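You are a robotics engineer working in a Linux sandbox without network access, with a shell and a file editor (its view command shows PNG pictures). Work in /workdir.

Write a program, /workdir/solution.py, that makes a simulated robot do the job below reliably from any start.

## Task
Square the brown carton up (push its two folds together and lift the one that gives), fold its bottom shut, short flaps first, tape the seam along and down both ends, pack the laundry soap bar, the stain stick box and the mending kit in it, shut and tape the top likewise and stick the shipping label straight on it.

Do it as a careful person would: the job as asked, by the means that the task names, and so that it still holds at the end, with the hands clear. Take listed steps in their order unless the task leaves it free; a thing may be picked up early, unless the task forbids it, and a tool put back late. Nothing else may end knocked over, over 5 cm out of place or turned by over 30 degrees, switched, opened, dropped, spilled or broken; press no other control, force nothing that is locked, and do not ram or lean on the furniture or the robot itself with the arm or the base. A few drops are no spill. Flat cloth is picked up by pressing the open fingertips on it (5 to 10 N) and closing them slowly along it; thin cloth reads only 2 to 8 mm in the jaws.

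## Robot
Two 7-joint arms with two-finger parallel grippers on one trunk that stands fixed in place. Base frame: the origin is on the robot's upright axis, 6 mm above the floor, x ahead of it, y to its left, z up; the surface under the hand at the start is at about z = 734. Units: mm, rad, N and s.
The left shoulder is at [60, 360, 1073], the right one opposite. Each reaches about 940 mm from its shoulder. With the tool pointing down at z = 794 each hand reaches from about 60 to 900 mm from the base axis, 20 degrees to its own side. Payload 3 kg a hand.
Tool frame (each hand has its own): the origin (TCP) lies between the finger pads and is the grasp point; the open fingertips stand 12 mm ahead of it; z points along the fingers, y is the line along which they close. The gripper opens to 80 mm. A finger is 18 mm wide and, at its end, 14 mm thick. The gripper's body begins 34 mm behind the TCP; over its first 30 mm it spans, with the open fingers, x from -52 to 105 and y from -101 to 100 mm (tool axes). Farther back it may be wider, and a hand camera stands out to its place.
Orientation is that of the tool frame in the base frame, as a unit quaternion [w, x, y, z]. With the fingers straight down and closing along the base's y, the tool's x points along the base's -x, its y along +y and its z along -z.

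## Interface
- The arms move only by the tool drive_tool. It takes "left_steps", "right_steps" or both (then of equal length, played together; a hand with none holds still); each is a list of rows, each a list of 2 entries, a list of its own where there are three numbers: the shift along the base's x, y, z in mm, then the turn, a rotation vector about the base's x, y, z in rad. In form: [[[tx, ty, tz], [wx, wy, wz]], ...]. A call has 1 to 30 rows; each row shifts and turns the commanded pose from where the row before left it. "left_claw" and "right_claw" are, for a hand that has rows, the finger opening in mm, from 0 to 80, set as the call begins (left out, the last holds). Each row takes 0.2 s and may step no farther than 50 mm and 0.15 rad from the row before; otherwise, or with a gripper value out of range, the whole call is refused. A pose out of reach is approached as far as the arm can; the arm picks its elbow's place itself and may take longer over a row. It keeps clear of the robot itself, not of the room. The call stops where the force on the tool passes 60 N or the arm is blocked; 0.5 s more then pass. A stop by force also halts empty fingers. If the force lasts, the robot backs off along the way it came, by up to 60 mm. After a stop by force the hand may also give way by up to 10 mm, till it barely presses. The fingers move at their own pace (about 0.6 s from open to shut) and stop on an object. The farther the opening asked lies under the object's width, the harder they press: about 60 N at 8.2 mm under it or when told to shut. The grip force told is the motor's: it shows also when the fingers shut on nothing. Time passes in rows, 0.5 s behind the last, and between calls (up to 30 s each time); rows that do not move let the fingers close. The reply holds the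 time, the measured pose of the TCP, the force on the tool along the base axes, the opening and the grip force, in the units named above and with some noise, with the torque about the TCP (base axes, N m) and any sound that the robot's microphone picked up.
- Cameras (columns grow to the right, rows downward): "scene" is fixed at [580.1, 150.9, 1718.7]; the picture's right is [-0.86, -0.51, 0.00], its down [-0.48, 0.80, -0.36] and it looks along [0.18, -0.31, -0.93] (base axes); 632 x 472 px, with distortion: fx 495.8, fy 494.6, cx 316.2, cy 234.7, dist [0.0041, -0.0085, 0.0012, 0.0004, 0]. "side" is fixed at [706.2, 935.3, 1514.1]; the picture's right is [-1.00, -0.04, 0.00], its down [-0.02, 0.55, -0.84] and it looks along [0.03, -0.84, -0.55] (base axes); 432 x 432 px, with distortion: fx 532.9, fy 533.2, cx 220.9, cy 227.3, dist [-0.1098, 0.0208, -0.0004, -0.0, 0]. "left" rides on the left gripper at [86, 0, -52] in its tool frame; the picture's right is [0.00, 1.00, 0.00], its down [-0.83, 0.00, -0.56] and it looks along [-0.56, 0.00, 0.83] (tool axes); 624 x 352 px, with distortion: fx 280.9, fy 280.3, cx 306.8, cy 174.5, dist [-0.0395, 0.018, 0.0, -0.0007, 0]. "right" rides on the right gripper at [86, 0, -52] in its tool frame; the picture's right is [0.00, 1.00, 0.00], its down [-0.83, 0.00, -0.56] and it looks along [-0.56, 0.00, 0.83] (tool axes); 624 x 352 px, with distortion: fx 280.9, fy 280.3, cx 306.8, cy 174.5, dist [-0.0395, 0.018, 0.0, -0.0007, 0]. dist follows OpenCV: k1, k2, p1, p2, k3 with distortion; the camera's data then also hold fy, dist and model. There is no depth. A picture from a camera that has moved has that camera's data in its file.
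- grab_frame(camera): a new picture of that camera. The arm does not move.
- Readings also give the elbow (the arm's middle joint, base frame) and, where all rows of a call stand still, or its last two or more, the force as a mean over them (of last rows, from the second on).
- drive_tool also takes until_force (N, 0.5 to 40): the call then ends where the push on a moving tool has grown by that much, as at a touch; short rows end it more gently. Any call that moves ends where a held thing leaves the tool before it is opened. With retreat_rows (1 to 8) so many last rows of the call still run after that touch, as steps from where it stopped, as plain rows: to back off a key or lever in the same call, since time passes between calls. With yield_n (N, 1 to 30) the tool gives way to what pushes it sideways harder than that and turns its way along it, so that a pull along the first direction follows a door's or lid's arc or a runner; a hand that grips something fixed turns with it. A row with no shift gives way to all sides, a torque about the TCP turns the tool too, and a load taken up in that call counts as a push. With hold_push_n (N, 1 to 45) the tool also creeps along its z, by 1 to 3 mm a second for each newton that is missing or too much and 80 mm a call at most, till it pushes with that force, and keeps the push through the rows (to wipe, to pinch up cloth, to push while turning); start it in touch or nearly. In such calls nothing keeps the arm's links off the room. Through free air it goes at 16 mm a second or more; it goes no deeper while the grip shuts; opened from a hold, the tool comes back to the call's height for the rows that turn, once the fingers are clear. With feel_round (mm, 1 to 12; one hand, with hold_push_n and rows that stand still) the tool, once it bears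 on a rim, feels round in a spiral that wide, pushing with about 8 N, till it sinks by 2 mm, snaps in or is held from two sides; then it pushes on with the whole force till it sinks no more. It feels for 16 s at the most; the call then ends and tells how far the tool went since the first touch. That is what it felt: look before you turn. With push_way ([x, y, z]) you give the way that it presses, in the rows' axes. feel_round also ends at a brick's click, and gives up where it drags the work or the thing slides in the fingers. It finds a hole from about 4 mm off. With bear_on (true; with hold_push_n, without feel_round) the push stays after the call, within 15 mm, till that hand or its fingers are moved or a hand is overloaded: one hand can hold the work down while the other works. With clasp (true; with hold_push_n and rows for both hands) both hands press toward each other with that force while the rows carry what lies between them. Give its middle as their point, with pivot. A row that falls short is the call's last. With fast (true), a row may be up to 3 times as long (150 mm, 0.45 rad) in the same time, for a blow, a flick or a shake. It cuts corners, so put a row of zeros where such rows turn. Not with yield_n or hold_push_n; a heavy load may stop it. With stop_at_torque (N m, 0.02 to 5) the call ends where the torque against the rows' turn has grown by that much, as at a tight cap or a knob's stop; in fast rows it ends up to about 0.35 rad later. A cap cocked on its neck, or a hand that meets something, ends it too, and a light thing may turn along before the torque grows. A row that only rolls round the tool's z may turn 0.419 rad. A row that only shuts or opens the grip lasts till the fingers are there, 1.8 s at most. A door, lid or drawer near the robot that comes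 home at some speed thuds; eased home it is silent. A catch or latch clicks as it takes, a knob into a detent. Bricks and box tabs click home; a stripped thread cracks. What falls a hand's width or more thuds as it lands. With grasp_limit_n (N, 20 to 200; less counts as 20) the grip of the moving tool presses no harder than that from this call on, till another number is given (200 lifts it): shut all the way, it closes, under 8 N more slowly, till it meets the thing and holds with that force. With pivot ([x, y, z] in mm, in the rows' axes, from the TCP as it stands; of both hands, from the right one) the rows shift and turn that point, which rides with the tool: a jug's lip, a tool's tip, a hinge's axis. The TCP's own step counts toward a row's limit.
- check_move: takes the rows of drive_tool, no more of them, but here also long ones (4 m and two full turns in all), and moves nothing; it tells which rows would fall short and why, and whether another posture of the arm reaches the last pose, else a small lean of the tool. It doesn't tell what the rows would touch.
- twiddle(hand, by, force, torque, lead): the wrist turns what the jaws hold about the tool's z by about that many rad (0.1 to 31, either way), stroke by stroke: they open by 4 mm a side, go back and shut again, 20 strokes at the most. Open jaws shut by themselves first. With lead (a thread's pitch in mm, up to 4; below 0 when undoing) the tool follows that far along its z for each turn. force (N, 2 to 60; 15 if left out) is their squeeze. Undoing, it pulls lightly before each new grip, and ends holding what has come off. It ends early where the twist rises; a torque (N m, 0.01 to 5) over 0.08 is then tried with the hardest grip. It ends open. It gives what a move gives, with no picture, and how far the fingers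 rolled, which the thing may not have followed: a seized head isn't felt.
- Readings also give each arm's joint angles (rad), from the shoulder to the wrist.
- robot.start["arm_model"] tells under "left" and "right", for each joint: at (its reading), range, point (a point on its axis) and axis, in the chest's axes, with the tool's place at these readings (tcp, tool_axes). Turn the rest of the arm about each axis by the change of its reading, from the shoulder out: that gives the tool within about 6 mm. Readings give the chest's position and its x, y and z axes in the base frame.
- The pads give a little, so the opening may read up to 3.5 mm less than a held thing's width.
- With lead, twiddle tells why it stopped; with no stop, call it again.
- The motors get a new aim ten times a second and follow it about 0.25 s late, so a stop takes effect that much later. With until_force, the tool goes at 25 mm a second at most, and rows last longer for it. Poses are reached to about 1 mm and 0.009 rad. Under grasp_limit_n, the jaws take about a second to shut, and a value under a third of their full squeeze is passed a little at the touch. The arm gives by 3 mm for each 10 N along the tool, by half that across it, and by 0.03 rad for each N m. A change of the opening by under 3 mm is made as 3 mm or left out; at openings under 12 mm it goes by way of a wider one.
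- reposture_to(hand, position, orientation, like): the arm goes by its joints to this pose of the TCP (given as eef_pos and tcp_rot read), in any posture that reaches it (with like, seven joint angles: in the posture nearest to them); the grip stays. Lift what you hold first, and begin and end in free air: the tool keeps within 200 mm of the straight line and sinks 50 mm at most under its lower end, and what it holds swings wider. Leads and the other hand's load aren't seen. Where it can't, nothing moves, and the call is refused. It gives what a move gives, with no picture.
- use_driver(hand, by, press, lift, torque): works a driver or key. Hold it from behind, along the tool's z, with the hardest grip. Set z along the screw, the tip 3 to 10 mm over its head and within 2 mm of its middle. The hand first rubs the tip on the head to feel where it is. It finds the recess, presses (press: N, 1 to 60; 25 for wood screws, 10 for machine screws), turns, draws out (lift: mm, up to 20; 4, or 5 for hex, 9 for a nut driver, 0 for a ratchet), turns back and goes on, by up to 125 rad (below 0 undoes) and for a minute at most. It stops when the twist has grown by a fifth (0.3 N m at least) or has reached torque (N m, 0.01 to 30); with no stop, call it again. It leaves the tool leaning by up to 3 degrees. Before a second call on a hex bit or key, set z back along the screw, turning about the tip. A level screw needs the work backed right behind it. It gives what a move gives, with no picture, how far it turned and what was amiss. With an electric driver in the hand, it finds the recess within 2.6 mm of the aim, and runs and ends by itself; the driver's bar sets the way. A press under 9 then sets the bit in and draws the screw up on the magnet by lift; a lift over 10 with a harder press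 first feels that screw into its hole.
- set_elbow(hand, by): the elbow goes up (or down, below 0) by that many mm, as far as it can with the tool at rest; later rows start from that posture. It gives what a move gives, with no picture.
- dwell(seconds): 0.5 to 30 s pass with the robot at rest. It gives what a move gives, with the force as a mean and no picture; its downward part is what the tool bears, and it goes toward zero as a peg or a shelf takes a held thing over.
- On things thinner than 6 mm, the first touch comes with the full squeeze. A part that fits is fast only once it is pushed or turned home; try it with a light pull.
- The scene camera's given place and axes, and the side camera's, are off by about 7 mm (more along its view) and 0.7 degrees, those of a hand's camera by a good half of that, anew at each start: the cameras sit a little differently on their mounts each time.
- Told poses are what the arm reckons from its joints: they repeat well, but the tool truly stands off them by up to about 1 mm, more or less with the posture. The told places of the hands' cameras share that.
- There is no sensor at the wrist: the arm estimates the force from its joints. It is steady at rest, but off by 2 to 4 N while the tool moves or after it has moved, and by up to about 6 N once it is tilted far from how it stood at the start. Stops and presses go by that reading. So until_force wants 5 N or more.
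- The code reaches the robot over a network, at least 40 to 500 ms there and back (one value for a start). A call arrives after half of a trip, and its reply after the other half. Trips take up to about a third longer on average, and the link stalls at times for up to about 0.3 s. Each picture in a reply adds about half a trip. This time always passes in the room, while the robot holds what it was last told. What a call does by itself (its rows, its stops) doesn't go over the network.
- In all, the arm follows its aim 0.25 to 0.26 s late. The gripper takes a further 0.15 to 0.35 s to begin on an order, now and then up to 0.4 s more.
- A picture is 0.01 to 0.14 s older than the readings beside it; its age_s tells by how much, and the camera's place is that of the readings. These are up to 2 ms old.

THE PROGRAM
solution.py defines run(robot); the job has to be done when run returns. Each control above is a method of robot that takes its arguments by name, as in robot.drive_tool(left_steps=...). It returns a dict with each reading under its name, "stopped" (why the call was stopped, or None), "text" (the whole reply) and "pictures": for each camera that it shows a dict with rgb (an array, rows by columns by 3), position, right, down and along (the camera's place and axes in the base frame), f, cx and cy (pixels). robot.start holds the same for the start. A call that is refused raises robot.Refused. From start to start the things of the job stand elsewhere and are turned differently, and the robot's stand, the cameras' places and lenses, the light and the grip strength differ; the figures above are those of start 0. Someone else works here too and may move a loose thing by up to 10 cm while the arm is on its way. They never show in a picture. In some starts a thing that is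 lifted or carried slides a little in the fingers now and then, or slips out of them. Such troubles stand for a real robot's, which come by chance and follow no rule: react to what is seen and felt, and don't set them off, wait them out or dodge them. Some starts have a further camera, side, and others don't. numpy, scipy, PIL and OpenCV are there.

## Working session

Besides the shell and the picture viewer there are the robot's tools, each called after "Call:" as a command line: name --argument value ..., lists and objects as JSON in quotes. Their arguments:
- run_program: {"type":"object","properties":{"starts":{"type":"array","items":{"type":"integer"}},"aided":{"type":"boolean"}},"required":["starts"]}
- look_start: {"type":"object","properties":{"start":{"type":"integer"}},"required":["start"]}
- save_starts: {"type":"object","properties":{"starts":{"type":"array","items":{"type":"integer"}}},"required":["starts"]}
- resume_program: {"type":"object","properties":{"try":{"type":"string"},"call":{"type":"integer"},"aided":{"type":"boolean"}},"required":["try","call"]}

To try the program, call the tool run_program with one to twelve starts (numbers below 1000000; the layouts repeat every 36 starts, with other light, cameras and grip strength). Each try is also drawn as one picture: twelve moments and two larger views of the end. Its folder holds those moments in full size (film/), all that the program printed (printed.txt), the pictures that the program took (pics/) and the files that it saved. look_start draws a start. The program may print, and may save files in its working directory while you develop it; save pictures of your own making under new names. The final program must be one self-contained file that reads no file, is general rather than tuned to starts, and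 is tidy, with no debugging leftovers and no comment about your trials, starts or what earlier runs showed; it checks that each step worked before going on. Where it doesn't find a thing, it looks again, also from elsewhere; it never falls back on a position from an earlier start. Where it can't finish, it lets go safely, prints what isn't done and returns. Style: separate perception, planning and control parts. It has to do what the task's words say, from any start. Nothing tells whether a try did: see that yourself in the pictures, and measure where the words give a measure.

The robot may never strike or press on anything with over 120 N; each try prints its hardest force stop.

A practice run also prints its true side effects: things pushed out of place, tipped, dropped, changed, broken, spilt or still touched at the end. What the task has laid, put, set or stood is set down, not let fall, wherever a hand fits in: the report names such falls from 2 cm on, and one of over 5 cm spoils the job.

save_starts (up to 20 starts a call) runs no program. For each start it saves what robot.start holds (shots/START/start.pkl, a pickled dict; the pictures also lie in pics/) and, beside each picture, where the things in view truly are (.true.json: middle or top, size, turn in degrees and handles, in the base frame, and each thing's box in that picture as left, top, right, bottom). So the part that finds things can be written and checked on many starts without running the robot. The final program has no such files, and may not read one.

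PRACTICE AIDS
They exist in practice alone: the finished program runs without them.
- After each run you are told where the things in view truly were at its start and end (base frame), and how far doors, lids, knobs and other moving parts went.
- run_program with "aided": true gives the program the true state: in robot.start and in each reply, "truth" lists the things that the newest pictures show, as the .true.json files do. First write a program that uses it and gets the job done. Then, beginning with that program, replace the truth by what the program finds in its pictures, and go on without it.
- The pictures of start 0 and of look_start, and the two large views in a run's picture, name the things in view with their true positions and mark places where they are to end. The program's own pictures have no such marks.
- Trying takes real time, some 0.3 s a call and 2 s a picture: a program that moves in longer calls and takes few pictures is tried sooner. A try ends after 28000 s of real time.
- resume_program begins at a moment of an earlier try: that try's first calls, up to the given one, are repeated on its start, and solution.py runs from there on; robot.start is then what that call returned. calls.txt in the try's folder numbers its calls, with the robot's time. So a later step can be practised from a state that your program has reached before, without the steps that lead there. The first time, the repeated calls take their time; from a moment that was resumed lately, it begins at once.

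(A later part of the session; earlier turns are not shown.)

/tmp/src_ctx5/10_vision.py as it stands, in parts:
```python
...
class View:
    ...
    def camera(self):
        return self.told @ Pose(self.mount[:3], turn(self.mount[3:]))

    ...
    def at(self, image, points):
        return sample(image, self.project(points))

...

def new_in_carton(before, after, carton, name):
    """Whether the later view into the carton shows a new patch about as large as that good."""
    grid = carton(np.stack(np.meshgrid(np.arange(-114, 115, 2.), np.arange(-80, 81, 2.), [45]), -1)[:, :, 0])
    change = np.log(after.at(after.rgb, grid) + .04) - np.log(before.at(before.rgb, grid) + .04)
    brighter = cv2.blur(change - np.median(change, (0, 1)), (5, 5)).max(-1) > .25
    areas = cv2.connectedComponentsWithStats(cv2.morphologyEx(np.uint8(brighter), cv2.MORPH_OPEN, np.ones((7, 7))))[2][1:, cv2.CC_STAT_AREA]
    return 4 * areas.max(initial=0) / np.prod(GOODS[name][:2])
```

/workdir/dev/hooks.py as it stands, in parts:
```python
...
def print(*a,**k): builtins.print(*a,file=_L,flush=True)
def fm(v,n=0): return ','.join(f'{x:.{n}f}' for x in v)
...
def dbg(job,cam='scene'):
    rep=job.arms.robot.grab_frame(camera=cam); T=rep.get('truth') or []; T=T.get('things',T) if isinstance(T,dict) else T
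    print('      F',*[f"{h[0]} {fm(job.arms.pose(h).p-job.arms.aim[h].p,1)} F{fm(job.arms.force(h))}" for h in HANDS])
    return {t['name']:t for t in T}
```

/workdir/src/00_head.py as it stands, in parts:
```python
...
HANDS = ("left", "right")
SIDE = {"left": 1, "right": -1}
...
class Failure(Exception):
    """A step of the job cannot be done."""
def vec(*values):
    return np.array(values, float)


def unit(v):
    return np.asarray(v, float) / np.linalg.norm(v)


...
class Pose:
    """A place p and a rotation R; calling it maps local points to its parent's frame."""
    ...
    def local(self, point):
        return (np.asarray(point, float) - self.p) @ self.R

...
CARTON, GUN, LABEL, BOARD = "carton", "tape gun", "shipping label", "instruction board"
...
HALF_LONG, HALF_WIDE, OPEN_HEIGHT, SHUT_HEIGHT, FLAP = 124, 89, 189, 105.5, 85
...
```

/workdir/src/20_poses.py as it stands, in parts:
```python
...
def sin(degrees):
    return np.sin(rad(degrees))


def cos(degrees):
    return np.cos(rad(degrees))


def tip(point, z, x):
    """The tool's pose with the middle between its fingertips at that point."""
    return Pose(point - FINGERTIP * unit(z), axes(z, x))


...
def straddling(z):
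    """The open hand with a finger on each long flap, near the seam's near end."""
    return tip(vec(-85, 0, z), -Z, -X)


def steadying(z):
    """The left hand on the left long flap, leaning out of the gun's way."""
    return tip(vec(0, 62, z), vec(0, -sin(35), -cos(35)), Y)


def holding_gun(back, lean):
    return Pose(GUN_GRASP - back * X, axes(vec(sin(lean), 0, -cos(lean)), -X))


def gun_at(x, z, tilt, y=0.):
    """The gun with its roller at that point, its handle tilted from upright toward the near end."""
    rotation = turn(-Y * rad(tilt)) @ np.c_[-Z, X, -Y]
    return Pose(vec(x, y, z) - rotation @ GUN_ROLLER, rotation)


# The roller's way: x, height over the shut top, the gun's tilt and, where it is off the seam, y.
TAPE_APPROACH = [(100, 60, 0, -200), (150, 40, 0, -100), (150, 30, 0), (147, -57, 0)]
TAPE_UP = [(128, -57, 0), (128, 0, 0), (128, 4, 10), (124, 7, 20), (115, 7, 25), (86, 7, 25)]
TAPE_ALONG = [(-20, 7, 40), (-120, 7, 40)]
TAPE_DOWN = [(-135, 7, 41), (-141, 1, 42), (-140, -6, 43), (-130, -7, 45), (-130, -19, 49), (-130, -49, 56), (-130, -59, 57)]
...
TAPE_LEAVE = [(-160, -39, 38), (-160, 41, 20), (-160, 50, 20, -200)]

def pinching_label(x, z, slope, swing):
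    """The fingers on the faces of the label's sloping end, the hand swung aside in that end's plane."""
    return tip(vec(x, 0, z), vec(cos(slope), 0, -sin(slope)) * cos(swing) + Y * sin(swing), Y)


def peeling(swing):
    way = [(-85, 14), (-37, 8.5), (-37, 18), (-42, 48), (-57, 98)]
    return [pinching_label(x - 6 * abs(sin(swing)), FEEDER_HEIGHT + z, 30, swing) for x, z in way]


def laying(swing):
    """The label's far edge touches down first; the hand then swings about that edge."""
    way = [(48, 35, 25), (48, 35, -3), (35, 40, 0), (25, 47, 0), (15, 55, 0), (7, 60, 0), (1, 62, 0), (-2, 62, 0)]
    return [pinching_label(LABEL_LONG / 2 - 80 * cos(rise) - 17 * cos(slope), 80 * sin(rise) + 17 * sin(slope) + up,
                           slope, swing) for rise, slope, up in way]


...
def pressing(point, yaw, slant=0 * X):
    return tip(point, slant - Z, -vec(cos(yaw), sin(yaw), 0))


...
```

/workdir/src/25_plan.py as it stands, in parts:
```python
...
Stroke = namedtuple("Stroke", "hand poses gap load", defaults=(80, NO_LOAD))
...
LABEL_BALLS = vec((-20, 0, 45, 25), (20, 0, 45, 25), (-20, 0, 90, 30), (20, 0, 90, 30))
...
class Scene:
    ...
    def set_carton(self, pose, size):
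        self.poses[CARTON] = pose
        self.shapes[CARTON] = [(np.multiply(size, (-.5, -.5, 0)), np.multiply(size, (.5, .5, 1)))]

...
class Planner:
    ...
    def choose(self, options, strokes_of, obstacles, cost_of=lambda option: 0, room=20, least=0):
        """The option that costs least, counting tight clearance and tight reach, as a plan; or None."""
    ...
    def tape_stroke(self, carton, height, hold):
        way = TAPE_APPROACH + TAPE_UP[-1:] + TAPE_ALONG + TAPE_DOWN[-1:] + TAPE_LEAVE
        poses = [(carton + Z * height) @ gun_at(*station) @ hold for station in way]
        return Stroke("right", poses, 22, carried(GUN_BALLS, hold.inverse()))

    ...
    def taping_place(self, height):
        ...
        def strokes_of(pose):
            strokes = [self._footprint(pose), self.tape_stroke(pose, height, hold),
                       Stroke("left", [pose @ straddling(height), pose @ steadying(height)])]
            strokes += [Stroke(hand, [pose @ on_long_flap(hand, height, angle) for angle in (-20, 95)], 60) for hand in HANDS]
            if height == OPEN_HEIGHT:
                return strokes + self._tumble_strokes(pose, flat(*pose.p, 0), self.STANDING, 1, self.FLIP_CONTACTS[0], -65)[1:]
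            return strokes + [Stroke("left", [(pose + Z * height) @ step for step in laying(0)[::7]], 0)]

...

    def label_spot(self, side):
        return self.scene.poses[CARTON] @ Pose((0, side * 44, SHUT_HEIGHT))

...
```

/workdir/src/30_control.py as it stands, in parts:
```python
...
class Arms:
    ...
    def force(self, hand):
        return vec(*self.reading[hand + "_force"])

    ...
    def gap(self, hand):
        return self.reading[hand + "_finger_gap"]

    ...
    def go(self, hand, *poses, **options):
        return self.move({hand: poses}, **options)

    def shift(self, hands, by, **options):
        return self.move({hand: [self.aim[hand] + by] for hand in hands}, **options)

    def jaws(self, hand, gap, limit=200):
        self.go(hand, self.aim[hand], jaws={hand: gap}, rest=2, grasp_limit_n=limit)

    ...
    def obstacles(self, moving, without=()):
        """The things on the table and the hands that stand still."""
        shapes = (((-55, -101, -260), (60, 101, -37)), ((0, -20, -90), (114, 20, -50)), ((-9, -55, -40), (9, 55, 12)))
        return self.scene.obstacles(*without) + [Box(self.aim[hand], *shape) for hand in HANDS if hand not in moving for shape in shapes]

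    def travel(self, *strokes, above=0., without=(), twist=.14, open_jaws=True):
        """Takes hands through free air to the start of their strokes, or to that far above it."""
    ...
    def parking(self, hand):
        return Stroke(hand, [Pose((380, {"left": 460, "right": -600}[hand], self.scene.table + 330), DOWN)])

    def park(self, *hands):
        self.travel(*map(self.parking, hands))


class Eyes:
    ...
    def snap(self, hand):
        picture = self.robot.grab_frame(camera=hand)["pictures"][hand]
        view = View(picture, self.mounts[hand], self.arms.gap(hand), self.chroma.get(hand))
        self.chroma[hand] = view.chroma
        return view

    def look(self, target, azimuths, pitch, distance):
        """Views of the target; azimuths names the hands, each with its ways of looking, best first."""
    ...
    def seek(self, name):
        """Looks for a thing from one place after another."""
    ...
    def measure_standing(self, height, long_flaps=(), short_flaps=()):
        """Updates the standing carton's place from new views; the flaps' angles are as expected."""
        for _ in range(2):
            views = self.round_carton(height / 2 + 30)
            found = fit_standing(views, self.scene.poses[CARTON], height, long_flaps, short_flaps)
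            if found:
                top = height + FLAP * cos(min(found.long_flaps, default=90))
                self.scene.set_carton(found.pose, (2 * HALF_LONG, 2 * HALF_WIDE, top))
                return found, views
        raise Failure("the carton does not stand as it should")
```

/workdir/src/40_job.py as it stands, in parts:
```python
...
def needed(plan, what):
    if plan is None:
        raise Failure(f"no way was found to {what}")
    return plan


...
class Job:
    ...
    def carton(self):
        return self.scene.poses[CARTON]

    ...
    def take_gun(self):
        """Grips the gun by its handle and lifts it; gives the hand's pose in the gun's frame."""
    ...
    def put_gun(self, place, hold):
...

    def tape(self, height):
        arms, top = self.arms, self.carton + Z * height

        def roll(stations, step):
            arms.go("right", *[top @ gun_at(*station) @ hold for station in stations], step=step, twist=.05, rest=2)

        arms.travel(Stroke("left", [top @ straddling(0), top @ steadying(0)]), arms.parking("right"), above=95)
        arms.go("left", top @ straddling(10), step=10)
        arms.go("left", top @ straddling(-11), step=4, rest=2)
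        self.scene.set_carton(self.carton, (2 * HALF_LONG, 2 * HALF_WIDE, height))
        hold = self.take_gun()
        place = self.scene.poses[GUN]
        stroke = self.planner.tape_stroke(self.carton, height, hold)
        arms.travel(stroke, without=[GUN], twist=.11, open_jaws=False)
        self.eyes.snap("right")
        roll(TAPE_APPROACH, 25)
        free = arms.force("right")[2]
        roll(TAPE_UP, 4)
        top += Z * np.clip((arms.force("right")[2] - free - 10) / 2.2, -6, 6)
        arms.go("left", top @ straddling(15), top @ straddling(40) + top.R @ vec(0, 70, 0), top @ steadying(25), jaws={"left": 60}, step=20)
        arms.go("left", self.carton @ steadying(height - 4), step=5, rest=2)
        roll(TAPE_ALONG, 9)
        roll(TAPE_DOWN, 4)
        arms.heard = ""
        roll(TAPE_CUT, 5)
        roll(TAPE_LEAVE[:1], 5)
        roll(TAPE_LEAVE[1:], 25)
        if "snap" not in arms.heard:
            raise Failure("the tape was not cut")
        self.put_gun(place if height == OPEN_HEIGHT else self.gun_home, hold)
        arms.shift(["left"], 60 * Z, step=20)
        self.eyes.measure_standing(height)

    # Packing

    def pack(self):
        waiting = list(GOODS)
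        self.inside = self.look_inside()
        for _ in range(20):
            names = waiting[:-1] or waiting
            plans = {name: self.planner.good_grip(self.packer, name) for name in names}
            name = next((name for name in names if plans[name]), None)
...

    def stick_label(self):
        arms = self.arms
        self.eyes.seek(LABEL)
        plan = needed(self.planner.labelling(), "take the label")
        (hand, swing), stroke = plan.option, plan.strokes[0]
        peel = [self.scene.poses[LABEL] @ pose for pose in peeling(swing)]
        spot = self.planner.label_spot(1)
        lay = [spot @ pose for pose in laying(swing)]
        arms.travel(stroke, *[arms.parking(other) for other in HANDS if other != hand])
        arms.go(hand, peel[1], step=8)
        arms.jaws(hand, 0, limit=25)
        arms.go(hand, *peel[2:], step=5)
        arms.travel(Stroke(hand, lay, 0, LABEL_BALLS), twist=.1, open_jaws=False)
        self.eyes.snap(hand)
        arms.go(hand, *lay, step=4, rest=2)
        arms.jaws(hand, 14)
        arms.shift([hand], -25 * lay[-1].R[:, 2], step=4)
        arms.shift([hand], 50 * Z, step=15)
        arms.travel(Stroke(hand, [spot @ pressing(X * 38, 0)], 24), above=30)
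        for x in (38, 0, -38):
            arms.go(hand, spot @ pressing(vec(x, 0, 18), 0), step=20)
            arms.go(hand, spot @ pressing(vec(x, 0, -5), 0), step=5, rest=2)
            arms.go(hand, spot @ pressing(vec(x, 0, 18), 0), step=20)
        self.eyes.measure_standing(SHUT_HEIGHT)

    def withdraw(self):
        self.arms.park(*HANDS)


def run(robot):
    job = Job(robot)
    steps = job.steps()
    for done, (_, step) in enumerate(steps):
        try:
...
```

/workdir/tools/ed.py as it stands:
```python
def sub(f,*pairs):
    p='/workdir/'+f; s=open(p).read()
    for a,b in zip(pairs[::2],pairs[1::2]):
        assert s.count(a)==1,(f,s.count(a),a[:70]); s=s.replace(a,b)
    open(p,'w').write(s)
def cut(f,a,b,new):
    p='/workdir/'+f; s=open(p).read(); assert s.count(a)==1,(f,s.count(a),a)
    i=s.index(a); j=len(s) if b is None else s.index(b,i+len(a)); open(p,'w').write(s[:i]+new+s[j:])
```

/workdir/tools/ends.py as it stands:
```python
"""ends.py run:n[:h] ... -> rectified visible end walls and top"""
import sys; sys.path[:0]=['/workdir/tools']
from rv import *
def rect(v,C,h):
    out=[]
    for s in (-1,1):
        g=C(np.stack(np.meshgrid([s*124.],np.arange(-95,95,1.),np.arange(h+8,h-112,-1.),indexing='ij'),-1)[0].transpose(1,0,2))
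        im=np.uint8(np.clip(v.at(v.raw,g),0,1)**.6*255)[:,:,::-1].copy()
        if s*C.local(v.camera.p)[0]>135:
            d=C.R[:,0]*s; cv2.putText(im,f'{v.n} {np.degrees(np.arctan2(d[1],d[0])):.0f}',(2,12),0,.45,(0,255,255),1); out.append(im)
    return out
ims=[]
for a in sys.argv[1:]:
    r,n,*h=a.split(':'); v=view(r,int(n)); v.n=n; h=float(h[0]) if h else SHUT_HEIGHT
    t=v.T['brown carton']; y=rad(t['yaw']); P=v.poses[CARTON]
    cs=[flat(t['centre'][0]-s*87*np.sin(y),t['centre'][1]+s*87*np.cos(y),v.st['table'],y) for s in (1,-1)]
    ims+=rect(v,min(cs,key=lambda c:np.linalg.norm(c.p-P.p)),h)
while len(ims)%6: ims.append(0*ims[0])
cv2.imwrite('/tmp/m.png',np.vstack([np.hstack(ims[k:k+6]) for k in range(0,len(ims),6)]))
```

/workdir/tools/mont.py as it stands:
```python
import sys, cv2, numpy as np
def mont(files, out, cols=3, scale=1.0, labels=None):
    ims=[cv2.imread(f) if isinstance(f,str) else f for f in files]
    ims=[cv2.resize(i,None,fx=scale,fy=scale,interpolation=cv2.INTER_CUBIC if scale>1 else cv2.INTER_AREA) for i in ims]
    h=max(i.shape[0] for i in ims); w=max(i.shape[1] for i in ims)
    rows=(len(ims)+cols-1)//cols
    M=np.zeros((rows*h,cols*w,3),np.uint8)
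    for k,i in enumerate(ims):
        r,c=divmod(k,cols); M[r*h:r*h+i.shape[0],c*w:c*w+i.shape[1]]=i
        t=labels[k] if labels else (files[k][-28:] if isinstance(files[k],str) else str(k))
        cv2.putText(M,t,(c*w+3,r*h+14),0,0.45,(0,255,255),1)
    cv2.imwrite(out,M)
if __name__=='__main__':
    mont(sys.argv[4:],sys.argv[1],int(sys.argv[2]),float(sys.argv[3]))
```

View /tmp/m.png

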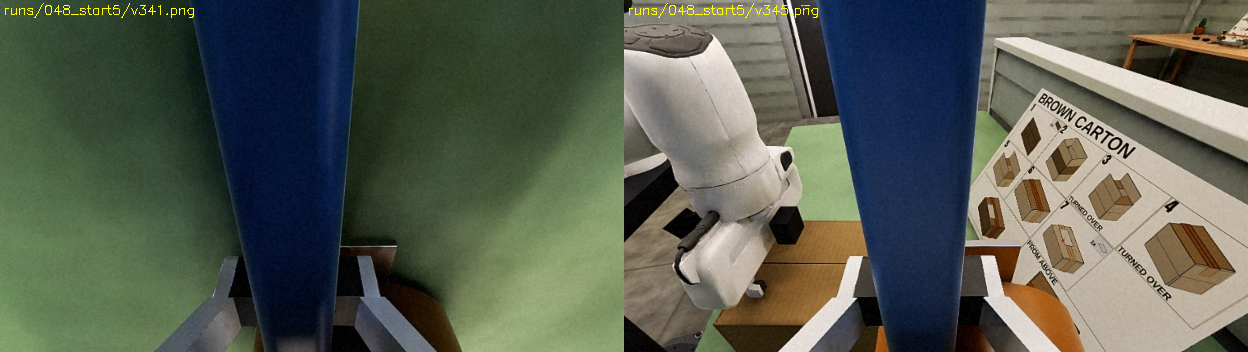

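```bash
cd /workdir && cat > dev/x4.py <<'EOF'
def _x(self,height):
    arms, top = self.arms, self.carton + Z * height
    def roll(*stations, step=4):
        arms.go("right", *[top @ gun_at(*station) @ hold for station in stations], step=step, twist=.05, rest=3)
        print('PH',stations[-1],'F',fm(top.R.T@(arms.force('right')-f0),1),'M',fm(vec(*arms.reading['right_moment'])-m0,2),'g',arms.gap('right'),'L',fm(arms.force('left')),arms.heard); arms.heard=''
    f0=m0=0
    arms.travel(Stroke("left", [top @ straddling(0), top @ steadying(0)]), arms.parking("right"), above=95)
    arms.go("left", top @ straddling(10), step=10)
    arms.go("left", top @ straddling(-11), step=4, rest=2)
    self.scene.set_carton(self.carton, (2 * HALF_LONG, 2 * HALF_WIDE, height))
    hold = self.take_gun()
    arms.travel(self.planner.tape_stroke(self.carton, height, hold), without=[GUN], twist=.11, open_jaws=False)
    roll(*TAPE_APPROACH, step=25); roll((143,-70,0)); f0=arms.force('right'); m0=vec(*arms.reading['right_moment'])
    z=-70
    for x in (137,134,131,128,125,122):
        roll((x,z,0)); z+=7; roll((x,z,0))
    dbg(self)
    roll((122,-12,0))
    for x in (128,134,140,150,140,130,122,118,114): roll((x,-12,0))
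    dbg(self)
    roll((150,-12,0),(170,40,0),(170,100,0,-100),step=10)
    self.eyes.snap('side') if 0 else dbg(self,'scene')
    self.eyes.look(self.carton(124,0,60),{'left':(-120,-110,-130)},45,260)
    raise Failure('x')
Job.tape=_x
EOF
./build from=048:10 extra=dev/x4.py
```

```text
resume 048_start5 call 331
```

Call:
resume_program --try "048_start5" --call 331 --aided true

```text
start 5: the program ran to its end; ended at 861 s after 41 calls; force stops 0; side effects: parcel back top is still touched; parcel front top is still touched; pc gun is still touched; picture: runs/050_start5/film.png
truly, at the start (base frame, mm): brown carton middle [677.0, -107.0, 746.0], turned -87.0 degrees; laundry soap bar middle [543.0, 58.0, 761.0], turned 34.0 degrees; brown carton inside top [633.0, -109.0, 832.0], turned -87.0 degrees; stain stick box middle [539.0, 174.0, 762.0], turned -4.0 degrees; mending kit middle [695.0, 101.0, 758.0], turned 112.0 degrees; shipping label middle [794.0, 155.0, 819.0], turned -87.0 degrees; brown carton back bottom flap middle [592.0, -281.0, 755.0], turned to 0.0 degrees (shut 90.0, open 0.0); brown carton right bottom flap middle [598.0, -316.0, 749.0], turned to -0.0 degrees (shut 90.0, open 0.0); brown carton back wall middle [686.0, -276.0, 755.0], turned to 178.0 degrees (shut 90.0, open 0.0); brown carton front bottom flap middle [583.0, -111.0, 746.0], turned to 0.0 degrees (shut 90.0, open 0.0); brown carton left bottom flap middle [586.0, -76.0, 752.0], turned to 0.0 degrees (shut 90.0, open 0.0); brown carton right wall middle [687.0, -312.0, 749.0], turned to 2.0 degrees (shut 90.0, open 0.0); brown carton left wall middle [675.0, -71.0, 752.0], turned to 2.0 degrees (shut 90.0, open 0.0); brown carton back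 top flap middle [779.0, -272.0, 755.0], turned to 0.0 degrees (shut 90.0, open 0.0); label feeder middle [820.0, 156.0, 781.0], turned -87.0 degrees; brown carton right top flap middle [777.0, -307.0, 749.0], turned to -0.0 degrees (shut 90.0, open 0.0)
truly, at the end (base frame, mm): brown carton middle [715.0, -102.0, 796.0], turned -10.0 degrees; laundry soap bar middle [684.0, -205.0, 766.0], turned 82.0 degrees; brown carton inside top [700.0, -188.0, 752.0], turned -10.0 degrees; stain stick box middle [729.0, -226.0, 768.0], turned 81.0 degrees; mending kit middle [693.0, -225.0, 799.0], turned -98.0 degrees; shipping label middle [794.0, 155.0, 819.0], turned -87.0 degrees; brown carton left top flap middle [625.0, -174.0, 843.0], turned to 90.0 degrees (shut 90.0, open 0.0); blue tape gun middle [914.0, -221.0, 1013.0], turned 101.0 degrees; brown carton left wall middle [582.0, -168.0, 796.0], turned to 88.5 degrees (shut 90.0, open 0.0); brown carton front top flap middle [708.0, -145.0, 847.0], turned to 90.3 degrees (shut 90.0, open 0.0); brown carton back top flap middle [697.0, -232.0, 847.0], turned to 90.3 degrees (shut 90.0, open 0.0); brown carton left bottom flap middle [625.0, -174.0, 749.0], turned to 89.7 degrees (shut 90.0, open 0.0); brown carton back wall middle [690.0, -274.0, 796.0], turned to 91.5 degrees (shut 90.0, open 0.0); brown carton front bottom flap middle [708.0, -145.0, 746.0], turned to 90.0 degrees (shut 90.0, open 0.0); brown carton back bottom flap middle [697.0, -232.0, 746.0], turned to 90.0 degrees (shut 90.0, open 0.0); brown carton right top flap middle [780.0, -203.0, 842.0], turned to 91.3 degrees (shut 90.0, open 0.0)
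truly, parts that move: brown carton back bottom flap turns from 90 (shut) to 0 (open) degrees: 0 at the start, 0 to 90.2 on the way, 90 at the end; brown carton right bottom flap turns from 90 (shut) to 0 (open) degrees: -0 at the start, -0 to 89.9 on the way, 89.7 at the end; brown carton back wall turns from 90 (shut) to 0 (open) degrees: 178 at the start, 91.5 to 178 on the way, 91.5 at the end; brown carton front bottom flap turns from 90 (shut) to 0 (open) degrees: 0 at the start, 0 to 90.2 on the way, 90 at the end; brown carton left bottom flap turns from 90 (shut) to 0 (open) degrees: 0 at the start, 0 to 89.9 on the way, 89.7 at the end; brown carton right wall turns from 90 (shut) to 0 (open) degrees: 2 at the start, 2 to 88.5 on the way, 88.5 at the end; brown carton left wall turns from 90 (shut) to 0 (open) degrees: 2 at the start, 2 to 88.5 on the way, 88.5 at the end; brown carton back top flap turns from 90 (shut) to 0 (open) degrees: 0 at the start, -0.2 to 90.3 on the way, 90.3 at the end
FAILED step 10 call 372: Stopped a hand fell short of its goal sim 861s real 117s
```

```bash
cd /workdir && r=$(./last); grep "^PH\|PIC" $r/log.txt | sed -E 's/ (soap|stick|kit|feede|label|leafl):[^ ]*//g; s/ [a-z][btw]=[0-9]*//g' | cut -c1-130; python3 tools/mont.py /tmp/m.png 2 1 $(ls $r/v*.png | tail -2)
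```

```text
[339] snap<take_gun PIC right carto:716,-102,796/-10/t90 tape:724,-544,773/13
[342] snap<take_gun PIC right carto:716,-102,796/-10/t90 tape:724,-544,773/14
PH (147, -57, 0) F -0.3,1.2,-1.0 M -0.21,0.23,-0.34 g 22.0 L -1,1,14 
PH (143, -70, 0) F 1.8,-0.4,-1.0 M -0.30,0.50,-0.22 g 22.0 L -1,1,14 
PH (137, -70, 0) F 0.2,0.0,-0.2 M 0.07,-0.14,-0.05 g 22.0 L -1,1,14 
PH (137, -63, 0) F -0.9,0.9,-1.4 M 0.04,-0.13,0.02 g 22.0 L -1,1,14 
PH (134, -63, 0) F 1.3,0.8,-0.9 M -0.08,-0.36,0.13 g 22.0 L -1,0,14 
PH (134, -56, 0) F 0.4,1.5,-2.5 M 0.23,-0.24,0.04 g 22.0 L -1,1,14 
PH (131, -56, 0) F 3.7,1.1,-1.2 M 0.07,-0.91,0.14 g 22.0 L -1,1,14 heard: rip
PH (131, -49, 0) F 2.6,1.2,-2.4 M 0.13,-0.94,-0.02 g 22.0 L -1,1,14 heard: snap, rip
PH (128, -49, 0) F 5.6,1.9,-1.5 M -0.04,-1.21,0.11 g 22.0 L -2,1,14 
PH (128, -42, 0) F 4.5,2.0,-2.1 M -0.06,-1.14,0.04 g 22.0 L -2,1,14 
PH (125, -42, 0) F 7.0,2.4,-3.3 M 0.10,-1.60,0.17 g 22.1 L -4,2,15 
PH (125, -35, 0) F 5.8,1.3,-3.2 M 0.21,-1.44,0.10 g 22.1 L -4,2,15 heard: rip
PH (122, -35, 0) F 7.9,1.2,-3.4 M 0.06,-1.65,0.12 g 22.1 L -4,2,15 
PH (122, -28, 0) F 7.5,0.2,-3.9 M 0.21,-1.66,0.27 g 22.1 L -4,2,15 
[360] dbg<_x PIC scene carto:715,-102,796/-10/t90 tape:878,-216,962/-3/t90
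PH (122, -12, 0) F 7.9,0.7,-3.0 M 0.10,-1.58,0.21 g 22.1 L -5,2,15 heard: rip
PH (128, -12, 0) F 2.2,-0.1,-1.1 M 0.01,-0.93,0.12 g 22.1 L -4,2,15 
PH (134, -12, 0) F -2.0,-0.1,-1.7 M 0.37,-0.32,-0.10 g 22.1 L -4,1,14 
PH (140, -12, 0) F -2.0,-0.1,-0.2 M 0.10,-0.20,0.03 g 22.0 L -3,2,14 
PH (150, -12, 0) F -1.5,-0.2,0.2 M 0.04,-0.15,-0.06 g 22.0 L -3,2,15 
PH (140, -12, 0) F 0.2,0.4,0.2 M 0.15,-0.12,0.33 g 22.0 L -3,1,14 
PH (130, -12, 0) F 4.6,0.2,-1.0 M 0.09,-0.90,0.36 g 22.0 L -4,1,14 
PH (122, -12, 0) F 8.9,1.4,0.9 M -0.05,-1.46,0.48 g 22.1 L -4,2,15 
PH (118, -12, 0) F 9.2,0.9,0.4 M -0.02,-1.67,0.36 g 22.3 L -5,2,15 
PH (114, -12, 0) F 9.7,0.8,0.3 M -0.01,-1.85,0.26 g 22.3 L -6,3,16 
[371] dbg<_x PIC scene carto:714,-102,796/-10/t90 tape:872,-215,980/-4/t90
```

View /tmp/m.png

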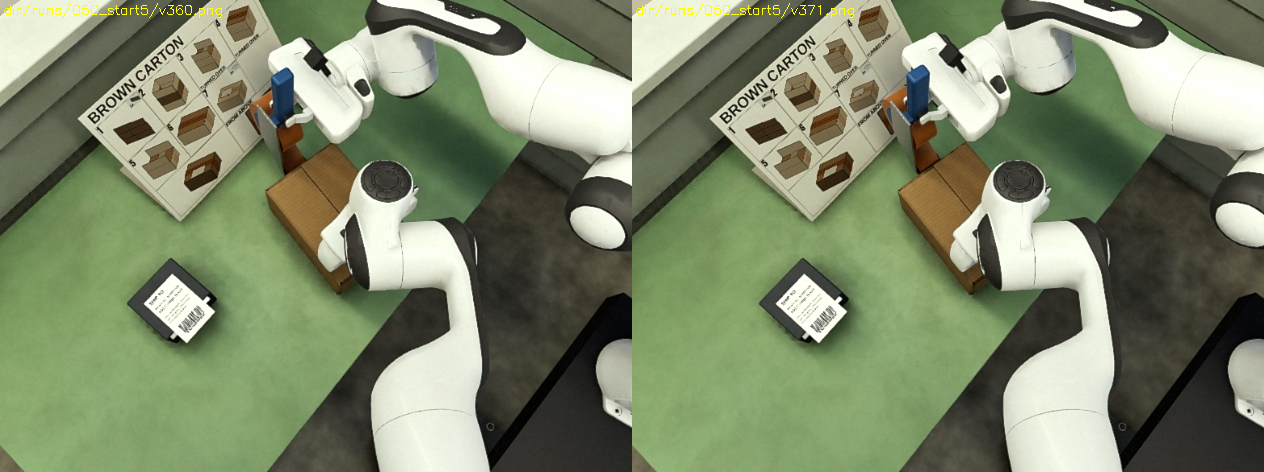

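```bash
cd /workdir && PYTHONPATH=tools python3 - <<'EOF'
from ed import *
cut('src/20_poses.py','def steadying(z):','def holding_gun(','''def steadying(hand, z):
    """The open hand on the long flap of its own side, leaning out of the seam's way."""
    side = SIDE[hand]
    return tip(vec(-20, side * 73, z), vec(0, -side * sin(14), -cos(14)), side * Y)


''')
cut('src/20_poses.py','TAPE_APPROACH =','TAPE_ALONG =','''TAPE_APPROACH = [(100, 60, 0, -200), (150, 40, 0, -100), (150, 30, 0), (147, -62, 0)]
TAPE_PRESS = [(x, -62, 0) for x in range(136, 115, -2)]
TAPE_UP = [(124, -62, 0), (124, -5, 0), (127, 3, 10), (124, 7, 20), (115, 7, 25), (86, 7, 25)]
''')
sub('src/25_plan.py','pose @ steadying(height)','pose @ steadying("left", height)')
EOF
cat > dev/x4.py <<'EOF'
def _x(self,height):
    arms, top = self.arms, self.carton + Z * height
    def roll(*stations, step=4):
        arms.heard=''
        arms.go("right", *[top @ gun_at(*station) @ hold for station in stations], step=step, twist=.05, rest=2)
        print('PH',stations[-1],'F',fm(top.R.T@(arms.force('right')-f0)),'M',fm((vec(*arms.reading['right_moment'])-m0)[1:2],2),'g',arms.gap('right'),'L',fm(arms.force('left')),arms.heard.replace('heard: ',''))
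    f0=m0=0
    arms.travel(Stroke("left", [top @ straddling(0), top @ steadying("left",0)]), arms.parking("right"), above=95)
    arms.go("left", top @ straddling(10), step=10)
    arms.go("left", top @ straddling(-12), step=4, rest=2)
    self.scene.set_carton(self.carton, (2 * HALF_LONG, 2 * HALF_WIDE, height))
    hold = self.take_gun(); place=self.scene.poses[GUN]
    arms.travel(self.planner.tape_stroke(self.carton, height, hold), without=[GUN], twist=.11, open_jaws=False)
    roll(*TAPE_APPROACH, step=25); roll((142,-62,0)); f0=arms.force('right'); m0=vec(*arms.reading['right_moment'])
    for st in TAPE_PRESS:
        roll(st)
        if 'rip' in arms.heard: break
    for st in TAPE_UP: roll(st)
    dbg(self)
    arms.go("left", top @ straddling(15), top @ straddling(40) + top.R @ vec(0, 80, 0), top @ steadying("left",25), step=20)
    arms.go("left", top @ steadying("left", -6), step=5, rest=2)
    for st in TAPE_ALONG: roll(st,step=9)
    dbg(self)
    for st in [(-135, 7, 41), (-141, 1, 42), (-140, -6, 43), (-129, -7, 45), (-129, -19, 51), (-129,-30,55),(-129, -45, 57), (-129, -57, 57)]+[(-130,-57,a) for a in range(53,36,-4)]: roll(st)
    dbg(self)
    roll(*TAPE_LEAVE[:1],step=5); roll(*TAPE_LEAVE[1:],step=25)
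    self.put_gun(place, hold)
    arms.shift(["left"], 60 * Z, step=20)
    c=self.carton
    self.eyes.look(c(-124,0,height-30),{'left':(-20,0,-40)},40,260)
    self.eyes.look(c(124,0,height-30),{'right':(125,115,105)},45,260)
    raise Failure('x')
Job.tape=_x
EOF
./build from=038:5 extra=dev/x4.py
```

```text
resume 038_start5 call 101
```

Call:
resume_program --try "038_start5" --call 101 --aided true

```text
start 5: the program ran to its end; ended at 419 s after 70 calls; force stops 0; side effects: none; picture: runs/051_start5/film.png
truly, at the start (base frame, mm): brown carton middle [677.0, -107.0, 746.0], turned -87.0 degrees; laundry soap bar middle [543.0, 58.0, 761.0], turned 34.0 degrees; brown carton inside top [633.0, -109.0, 832.0], turned -87.0 degrees; stain stick box middle [539.0, 174.0, 762.0], turned -4.0 degrees; mending kit middle [695.0, 101.0, 758.0], turned 112.0 degrees; shipping label middle [794.0, 155.0, 819.0], turned -87.0 degrees; brown carton back bottom flap middle [592.0, -281.0, 755.0], turned to 0.0 degrees (shut 90.0, open 0.0); brown carton right bottom flap middle [598.0, -316.0, 749.0], turned to -0.0 degrees (shut 90.0, open 0.0); brown carton back wall middle [686.0, -276.0, 755.0], turned to 178.0 degrees (shut 90.0, open 0.0); brown carton front bottom flap middle [583.0, -111.0, 746.0], turned to 0.0 degrees (shut 90.0, open 0.0); brown carton left bottom flap middle [586.0, -76.0, 752.0], turned to 0.0 degrees (shut 90.0, open 0.0); brown carton right wall middle [687.0, -312.0, 749.0], turned to 2.0 degrees (shut 90.0, open 0.0); brown carton left wall middle [675.0, -71.0, 752.0], turned to 2.0 degrees (shut 90.0, open 0.0); brown carton back top flap middle [779.0, -272.0, 755.0], turned to 0.0 degrees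 (shut 90.0, open 0.0); label feeder middle [820.0, 156.0, 781.0], turned -87.0 degrees; brown carton right top flap middle [777.0, -307.0, 749.0], turned to -0.0 degrees (shut 90.0, open 0.0)
truly, at the end (base frame, mm): brown carton middle [589.0, -126.0, 880.0], turned -167.0 degrees; laundry soap bar middle [543.0, 58.0, 761.0], turned 34.0 degrees; brown carton inside top [609.0, -210.0, 925.0], turned -167.0 degrees; stain stick box middle [539.0, 174.0, 762.0], turned -4.0 degrees; mending kit middle [695.0, 101.0, 758.0], turned 112.0 degrees; shipping label middle [794.0, 155.0, 819.0], turned -87.0 degrees; brown carton right bottom flap middle [530.0, -230.0, 927.0], turned to 89.9 degrees (shut 90.0, open 0.0); brown carton right wall middle [488.0, -238.0, 880.0], turned to 88.5 degrees (shut 90.0, open 0.0); brown carton back bottom flap middle [614.0, -254.0, 931.0], turned to 90.2 degrees (shut 90.0, open 0.0); brown carton left bottom flap middle [683.0, -192.0, 927.0], turned to 89.9 degrees (shut 90.0, open 0.0); brown carton back wall middle [624.0, -296.0, 880.0], turned to 91.5 degrees (shut 90.0, open 0.0); brown carton front bottom flap middle [599.0, -168.0, 931.0], turned to 90.2 degrees (shut 90.0, open 0.0); brown carton left wall middle [725.0, -184.0, 880.0], turned to 88.5 degrees (shut 90.0, open 0.0); brown carton right top flap middle [488.0, -238.0, 790.0], turned to 0.0 degrees (shut 90.0, open 0.0); brown carton back top flap middle [624.0, -295.0, 786.0], turned to 1.0 degrees (shut 90.0, open 0.0); brown carton left top flap middle [725.0, -184.0, 790.0], turned to -0.0 degrees (shut 90.0, open 0.0)
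truly, parts that move: brown carton back bottom flap turns from 90 (shut) to 0 (open) degrees: 0 at the start, -0.5 to 90.3 on the way, 90.2 at the end; brown carton right bottom flap turns from 90 (shut) to 0 (open) degrees: -0 at the start, -0 to 149.5 on the way, 89.9 at the end; brown carton back wall turns from 90 (shut) to 0 (open) degrees: 178 at the start, 88.8 to 178 on the way, 91.5 at the end; brown carton front bottom flap turns from 90 (shut) to 0 (open) degrees: 0 at the start, -0.3 to 90.3 on the way, 90.2 at the end; brown carton left bottom flap turns from 90 (shut) to 0 (open) degrees: 0 at the start, 0 to 149.9 on the way, 89.9 at the end; brown carton right wall turns from 90 (shut) to 0 (open) degrees: 2 at the start, 2 to 91.2 on the way, 88.5 at the end; brown carton left wall turns from 90 (shut) to 0 (open) degrees: 2 at the start, 2 to 91.2 on the way, 88.5 at the end; brown carton back top flap turns from 90 (shut) to 0 (open) degrees: 0 at the start, 0 to 1 on the way, 1 at the end
FAILED step 5 call 171: Failure x sim 418s real 174s
```

```bash
cd /workdir && r=$(./last); grep "^PH\|PIC" $r/log.txt | sed -E 's/ (soap|stick|kit|feede|label|leafl):[^ ]*//g; s/ [a-z][btw]=[0-9]*//g' | cut -c1-130; python3 tools/mont.py /tmp/m.png 2 1 $(ls $r/v*.png | tail -2)
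```

```text
[109] snap<take_gun PIC right carto:591,-130,880/-170/t90 tape:723,-541,773/13
[112] snap<take_gun PIC right carto:591,-129,880/-170/t90 tape:723,-541,773/13
PH (147, -62, 0) F 1,1,-1 M 0.37 g 22.0 L -1,-1,16 
PH (142, -62, 0) F 2,0,-1 M 0.31 g 22.0 L -1,-1,16 
PH (136, -62, 0) F 1,-1,-0 M 0.08 g 22.0 L -1,-1,16 
PH (134, -62, 0) F 1,-1,-1 M -0.03 g 22.0 L -1,-1,16 
PH (132, -62, 0) F 3,-1,-0 M -0.40 g 22.0 L -1,-1,16 
PH (130, -62, 0) F 4,-1,-1 M -0.63 g 22.0 L -1,-0,16 
PH (128, -62, 0) F 5,-1,-1 M -0.88 g 22.0 L -1,-0,16 
PH (126, -62, 0) F 6,-1,-1 M -1.08 g 22.0 L -2,-0,16 
PH (124, -62, 0) F 7,-2,-2 M -1.32 g 22.0 L -3,-0,17 
PH (122, -62, 0) F 8,-2,-1 M -1.44 g 22.1 L -4,-0,17 
PH (120, -62, 0) F 8,-1,-2 M -1.52 g 22.1 L -4,-0,17 
PH (118, -62, 0) F 8,-1,-0 M -1.60 g 22.1 L -5,-0,17 
PH (116, -62, 0) F 9,-1,-0 M -1.59 g 22.3 L -5,-0,17 
PH (124, -62, 0) F 1,-0,-0 M -0.66 g 22.3 L -5,-1,17 
PH (124, -5, 0) F 3,0,-3 M -0.66 g 22.3 L -5,-1,17 
PH (127, 3, 10) F 0,1,-0 M -0.19 g 22.3 L -4,-1,17 rip
PH (124, 7, 20) F 1,0,0 M -0.19 g 22.1 L -4,-1,17 
PH (115, 7, 25) F 5,-0,4 M -0.94 g 22.1 L -4,-1,17 rip
PH (86, 7, 25) F 2,1,12 M -0.83 g 22.1 L -3,-1,16 rip
[136] dbg<_x PIC scene carto:589,-130,880/-170/t90 tape:676,-200,1093/10/t90
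PH (-20, 7, 40) F 0,0,10 M -0.83 g 22.0 L -1,-0,12 rip, rip, rip
PH (-120, 7, 40) F 1,1,10 M -1.20 g 22.0 L -1,-0,12 rip, rip
[141] dbg<_x PIC scene carto:589,-131,880/-170/t90 tape:437,-245,1082/10/t90
PH (-135, 7, 41) F -2,-1,-0 M 0.12 g 22.0 L -1,-0,12 
PH (-141, 1, 42) F -1,-1,1 M 0.14 g 22.0 L -1,-1,12 
PH (-140, -6, 43) F 1,1,-1 M 0.09 g 22.0 L -1,-1,12 
PH (-129, -7, 45) F -8,0,-0 M 1.05 g 22.0 L 5,-1,12 rip
PH (-129, -19, 51) F -6,0,1 M 0.85 g 22.0 L 5,-0,12 rip
PH (-129, -30, 55) F -5,1,0 M 0.80 g 22.0 L 6,-1,12 
PH (-129, -45, 57) F -7,-0,1 M 0.92 g 22.0 L 6,-0,12 rip
PH (-129, -57, 57) F -7,-0,1 M 0.75 g 22.0 L 6,-0,12 
PH (-130, -57, 53) F -6,-1,-2 M 0.88 g 22.0 L 5,-0,12 
PH (-130, -57, 49) F -6,-1,-2 M 0.76 g 22.1 L 6,-1,12 
PH (-130, -57, 45) F -5,1,-1 M 0.90 g 22.1 L 5,-1,12 
PH (-130, -57, 41) F -7,-0,-1 M 0.64 g 22.1 L 5,-1,12 snap
PH (-130, -57, 37) F -9,-0,2 M 0.41 g 22.1 L 6,0,12 
[155] dbg<_x PIC scene carto:592,-125,880/-166/t90 tape:431,-245,1015/10/t90
PH (-160, -39, 38) F 0,1,-2 M 0.01 g 22.1 L 2,0,13 
PH (-160, 50, 20, -200) F -2,-0,-1 M 0.13 g 22.0 L 2,0,13 
[168] snap<look PIC left carto:589,-126,880/-167/t90 tape:724,-543,773/13
[171] snap<look PIC right carto:589,-126,880/-167/t90
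```

View /tmp/m.png

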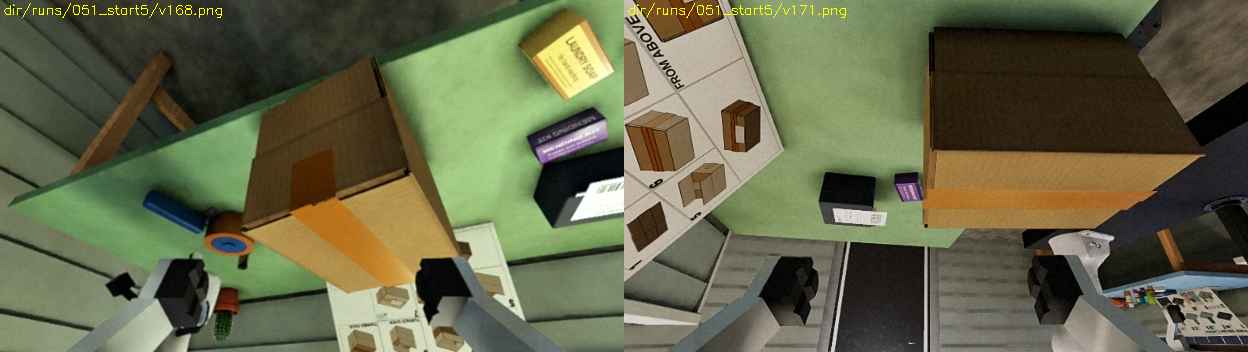

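```bash
cd /workdir
PYTHONPATH=tools python3 - <<'EOF'
from ed import *
cut('src/20_poses.py','TAPE_APPROACH =','def pinching_label(','''TAPE_APPROACH = [(100, 60, 0, -200), (150, 40, 0, -100), (150, 30, 0), (147, -45, 0)]
TAPE_PRESS = [(x, -45, 0) for x in range(136, 113, -2)]
TAPE_UP = [(125, -45, 0), (125, -5, 0), (127, 3, 10), (124, 7, 20), (115, 7, 25), (86, 7, 25)]
TAPE_ALONG = [(-20, 7, 40), (-120, 7, 40)]
TAPE_ROUND = [(-135, 7, 41), (-141, 1, 42), (-140, -6, 43)]
TAPE_DOWN = [(-129, -7, 45), (-128, -19, 51), (-128, -30, 55), (-128, -47, 56)]
TAPE_CUT = [(-130, -47, tilt) for tilt in (41, 37, 33, 29)]
TAPE_LEAVE = [(-160, -35, 38), (-160, 41, 20), (-160, 50, 20, -200)]


''')
sub('src/20_poses.py','(7, 60, 0), (1, 62, 0), (-2, 62, 0)]','(7, 60, 0), (1, 62, 0)]')
sub('src/25_plan.py','laying(0)[::7]','laying(0)[::6]')
cut('src/40_job.py','    def tape(self, height):','    # Packing','''    def tape(self, height):
        for _ in range(3):
            self.hold_flaps_shut(height)
            hold = self.take_gun()
            place = self.scene.poses[GUN]
            self.run_tape(height, hold)
            self.put_gun(place if height == OPEN_HEIGHT else self.gun_home, hold)
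            self.arms.shift(["left"], 60 * Z, step=20)
            if self.eyes.taped(height):
                return
        raise Failure("the tape does not cover the seam and both ends")

    def hold_flaps_shut(self, height):
        arms, top = self.arms, self.carton + Z * height
        arms.travel(Stroke("left", [top @ straddling(0), top @ steadying("left", 0)]), arms.parking("right"), above=95)
        arms.go("left", top @ straddling(10), step=10)
        arms.go("left", top @ straddling(-12), step=4, rest=2)
        self.scene.set_carton(self.carton, (2 * HALF_LONG, 2 * HALF_WIDE, height))

    def run_tape(self, height, hold):
        """Rolls the gun up the far end, along the seam and down the near end, feeling for each face, and cuts."""
        arms, top, offset = self.arms, self.carton + Z * height, np.zeros(3)

        def roll(stations, step=4):
            arms.heard = ""
            arms.go("right", *[top @ (gun_at(*station) + offset) @ hold for station in stations], step=step, twist=.05, rest=2)
            return arms.force("right") @ top.R

        def roll_till(sound, stations, what):
            for station in stations:
                roll([station])
                if sound in arms.heard:
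                    return station
            raise Failure(what)

        arms.travel(self.planner.tape_stroke(self.carton, height, hold), without=[GUN], twist=.11, open_jaws=False)
        self.eyes.snap("right")
        roll(TAPE_APPROACH, 25)
        free = roll(TAPE_APPROACH[-1:])
        offset[0] = roll_till("rip", TAPE_PRESS, "the tape does not take")[0] - 4 - TAPE_UP[0][0]
        offset[:] = 0, 0, np.clip((roll(TAPE_UP) - free)[2] - 11, -12, 12) / 2.2
        arms.go("left", top @ straddling(15), top @ (straddling(40) + 80 * Y), top @ steadying("left", 25), step=20)
        arms.go("left", top @ steadying("left", -9), step=5, rest=2)
        roll(TAPE_ALONG, 9)
        free = roll(TAPE_ROUND)
        offset[0] = np.clip((roll(TAPE_DOWN[:1]) - free)[0] + 9, -6, 8) / 1.3
        roll(TAPE_DOWN)
        roll_till("snap", TAPE_CUT, "the tape was not cut")
        roll(TAPE_LEAVE[:1])
        roll(TAPE_LEAVE[1:], 25)

''')
sub('src/30_control.py','''        raise Failure("the carton does not stand as it should")''','''        raise Failure("the carton does not stand as it should")

    def taped(self, height):
        """Whether tape shows all along the seam and down both ends."""
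        views = self.measure_standing(height)[1]
        carton = self.scene.poses[CARTON]
        self.arms.park("left")
        for end in (-1, 1):
            azimuths = np.degrees(carton.yaw) + 90 * (1 + end) - end * vec(0, 20, 40)
            views += self.look(carton(end * HALF_LONG, 0, height - 25), {"right": azimuths}, 56, 210)
        return min(tape_cover(views, carton, height)) > .8''')
sub('src/10_vision.py','''def new_in_carton(''','''def tape_cover(views, carton, height):
    """The shares of the seam and of the top of each end that are more orange than the card beside them."""
    across = np.r_[-62:-40:3, -12:13:3, 41:63:3]
    lines = [(Z, (-115, 0, height), (115, 0, height))] + [
        (end * X, (end * HALF_LONG, 0, height - 12), (end * HALF_LONG, 0, height - 34)) for end in (-1, 1)]
    shares = []
    for normal, first, last in lines:
        grid = carton(np.linspace(first, last, 24)[:, None] + across[:, None] * Y)
        view = max(views, key=lambda v: v.at(v.seen, grid).min() * (unit(v.camera.p - grid.mean((0, 1))) @ carton.R @ normal))
        colours = np.log(view.at(view.rgb, grid) + .02)
        orange = colours[..., 0] - colours[..., 2]
        gain = np.median(orange[:, abs(across) < 20], 1) - np.median(orange[:, abs(across) > 20], 1)
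        shares.append(np.mean(np.abs(gain) > .15))
    return shares


def new_in_carton(''')
cut('src/25_plan.py','    def label_spot(self',None,'''    def label_spot(self):
        return self.scene.poses[CARTON] @ Pose((0, 44, SHUT_HEIGHT))

    def labelling(self):
        """How far the left hand is swung aside as it peels and lays the label."""
        def strokes_of(swing):
            return [Stroke("left", [self.scene.poses[LABEL] @ pose for pose in peeling(swing)]
                           + [self.label_spot() @ pose for pose in laying(swing)], 24)]

        return self.choose(range(-45, 46, 15), strokes_of, self.scene.obstacles(CARTON, LABEL), lambda swing: abs(swing) / 60)

    def smoothing(self, label):
        """Which hand presses the laid label down, piece by piece."""
        def strokes_of(option):
            hand, lean = option
            slant = sin(lean) * unit(-label.local(self.arms[hand].points[1]) * (1, 1, 0))
            return [Stroke(hand, [label @ pressing(X * x, 0, slant) for x in (38, 0, -25, -45)], 24)]

        return self.choose(itertools.product(HANDS, (0, 15)), strokes_of, self.scene.obstacles(CARTON), lambda o: o[1] / 15)
''')
cut('src/40_job.py','    def stick_label(self):','    def withdraw(self)','''    def stick_label(self):
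        arms = self.arms
        self.eyes.seek(LABEL)
        plan = needed(self.planner.labelling(), "take the label")
        peel = [self.scene.poses[LABEL] @ pose for pose in peeling(plan.option)]
        spot, top = self.planner.label_spot(), self.carton + Z * SHUT_HEIGHT
        lay = [spot @ pose for pose in laying(plan.option)]
        arms.travel(plan.strokes[0], arms.parking("right"))
        self.eyes.snap("left")
        arms.go("left", peel[1], step=8)
        self.eyes.snap("left")
        arms.jaws("left", 0, limit=25)
        arms.go("left", *peel[2:], step=5)
        self.eyes.snap("left")
        arms.travel(Stroke("left", lay, 0, LABEL_BALLS), twist=.1, open_jaws=False)
        self.eyes.look(spot.p + 30 * Z, {"right": (100, 80, 60)}, 50, 280)
        arms.go("left", *lay, step=4, rest=2)
        arms.travel(Stroke("right", [top @ (steadying("right", 0) + 75 * X)]), above=40)
        arms.shift(["right"], -46 * Z, step=6, rest=2)
        arms.jaws("left", 14)
        arms.shift(["left"], -25 * lay[-1].R[:, 2], step=4)
        arms.shift(["left"], spot.R @ vec(-25, 0, 20), step=5)
        arms.shift(HANDS, 50 * Z, step=15)
        self.eyes.measure_standing(SHUT_HEIGHT)
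        stroke = needed(self.planner.smoothing(self.planner.label_spot()), "press the label down").strokes[0]
        arms.travel(stroke, *[arms.parking(hand) for hand in HANDS if hand != stroke.hand], above=45)
        for pose in stroke.poses:
            arms.go(stroke.hand, pose + 25 * Z, step=20)
            arms.go(stroke.hand, pose + -5 * Z, step=6, rest=3)
            arms.go(stroke.hand, pose + 25 * Z, step=20)
        self.eyes.measure_standing(SHUT_HEIGHT)

''')
open('/workdir/dev/trace.txt','a').write('\ntape_cover smoothing\n')
EOF
./build
```

```text
(no output)
```

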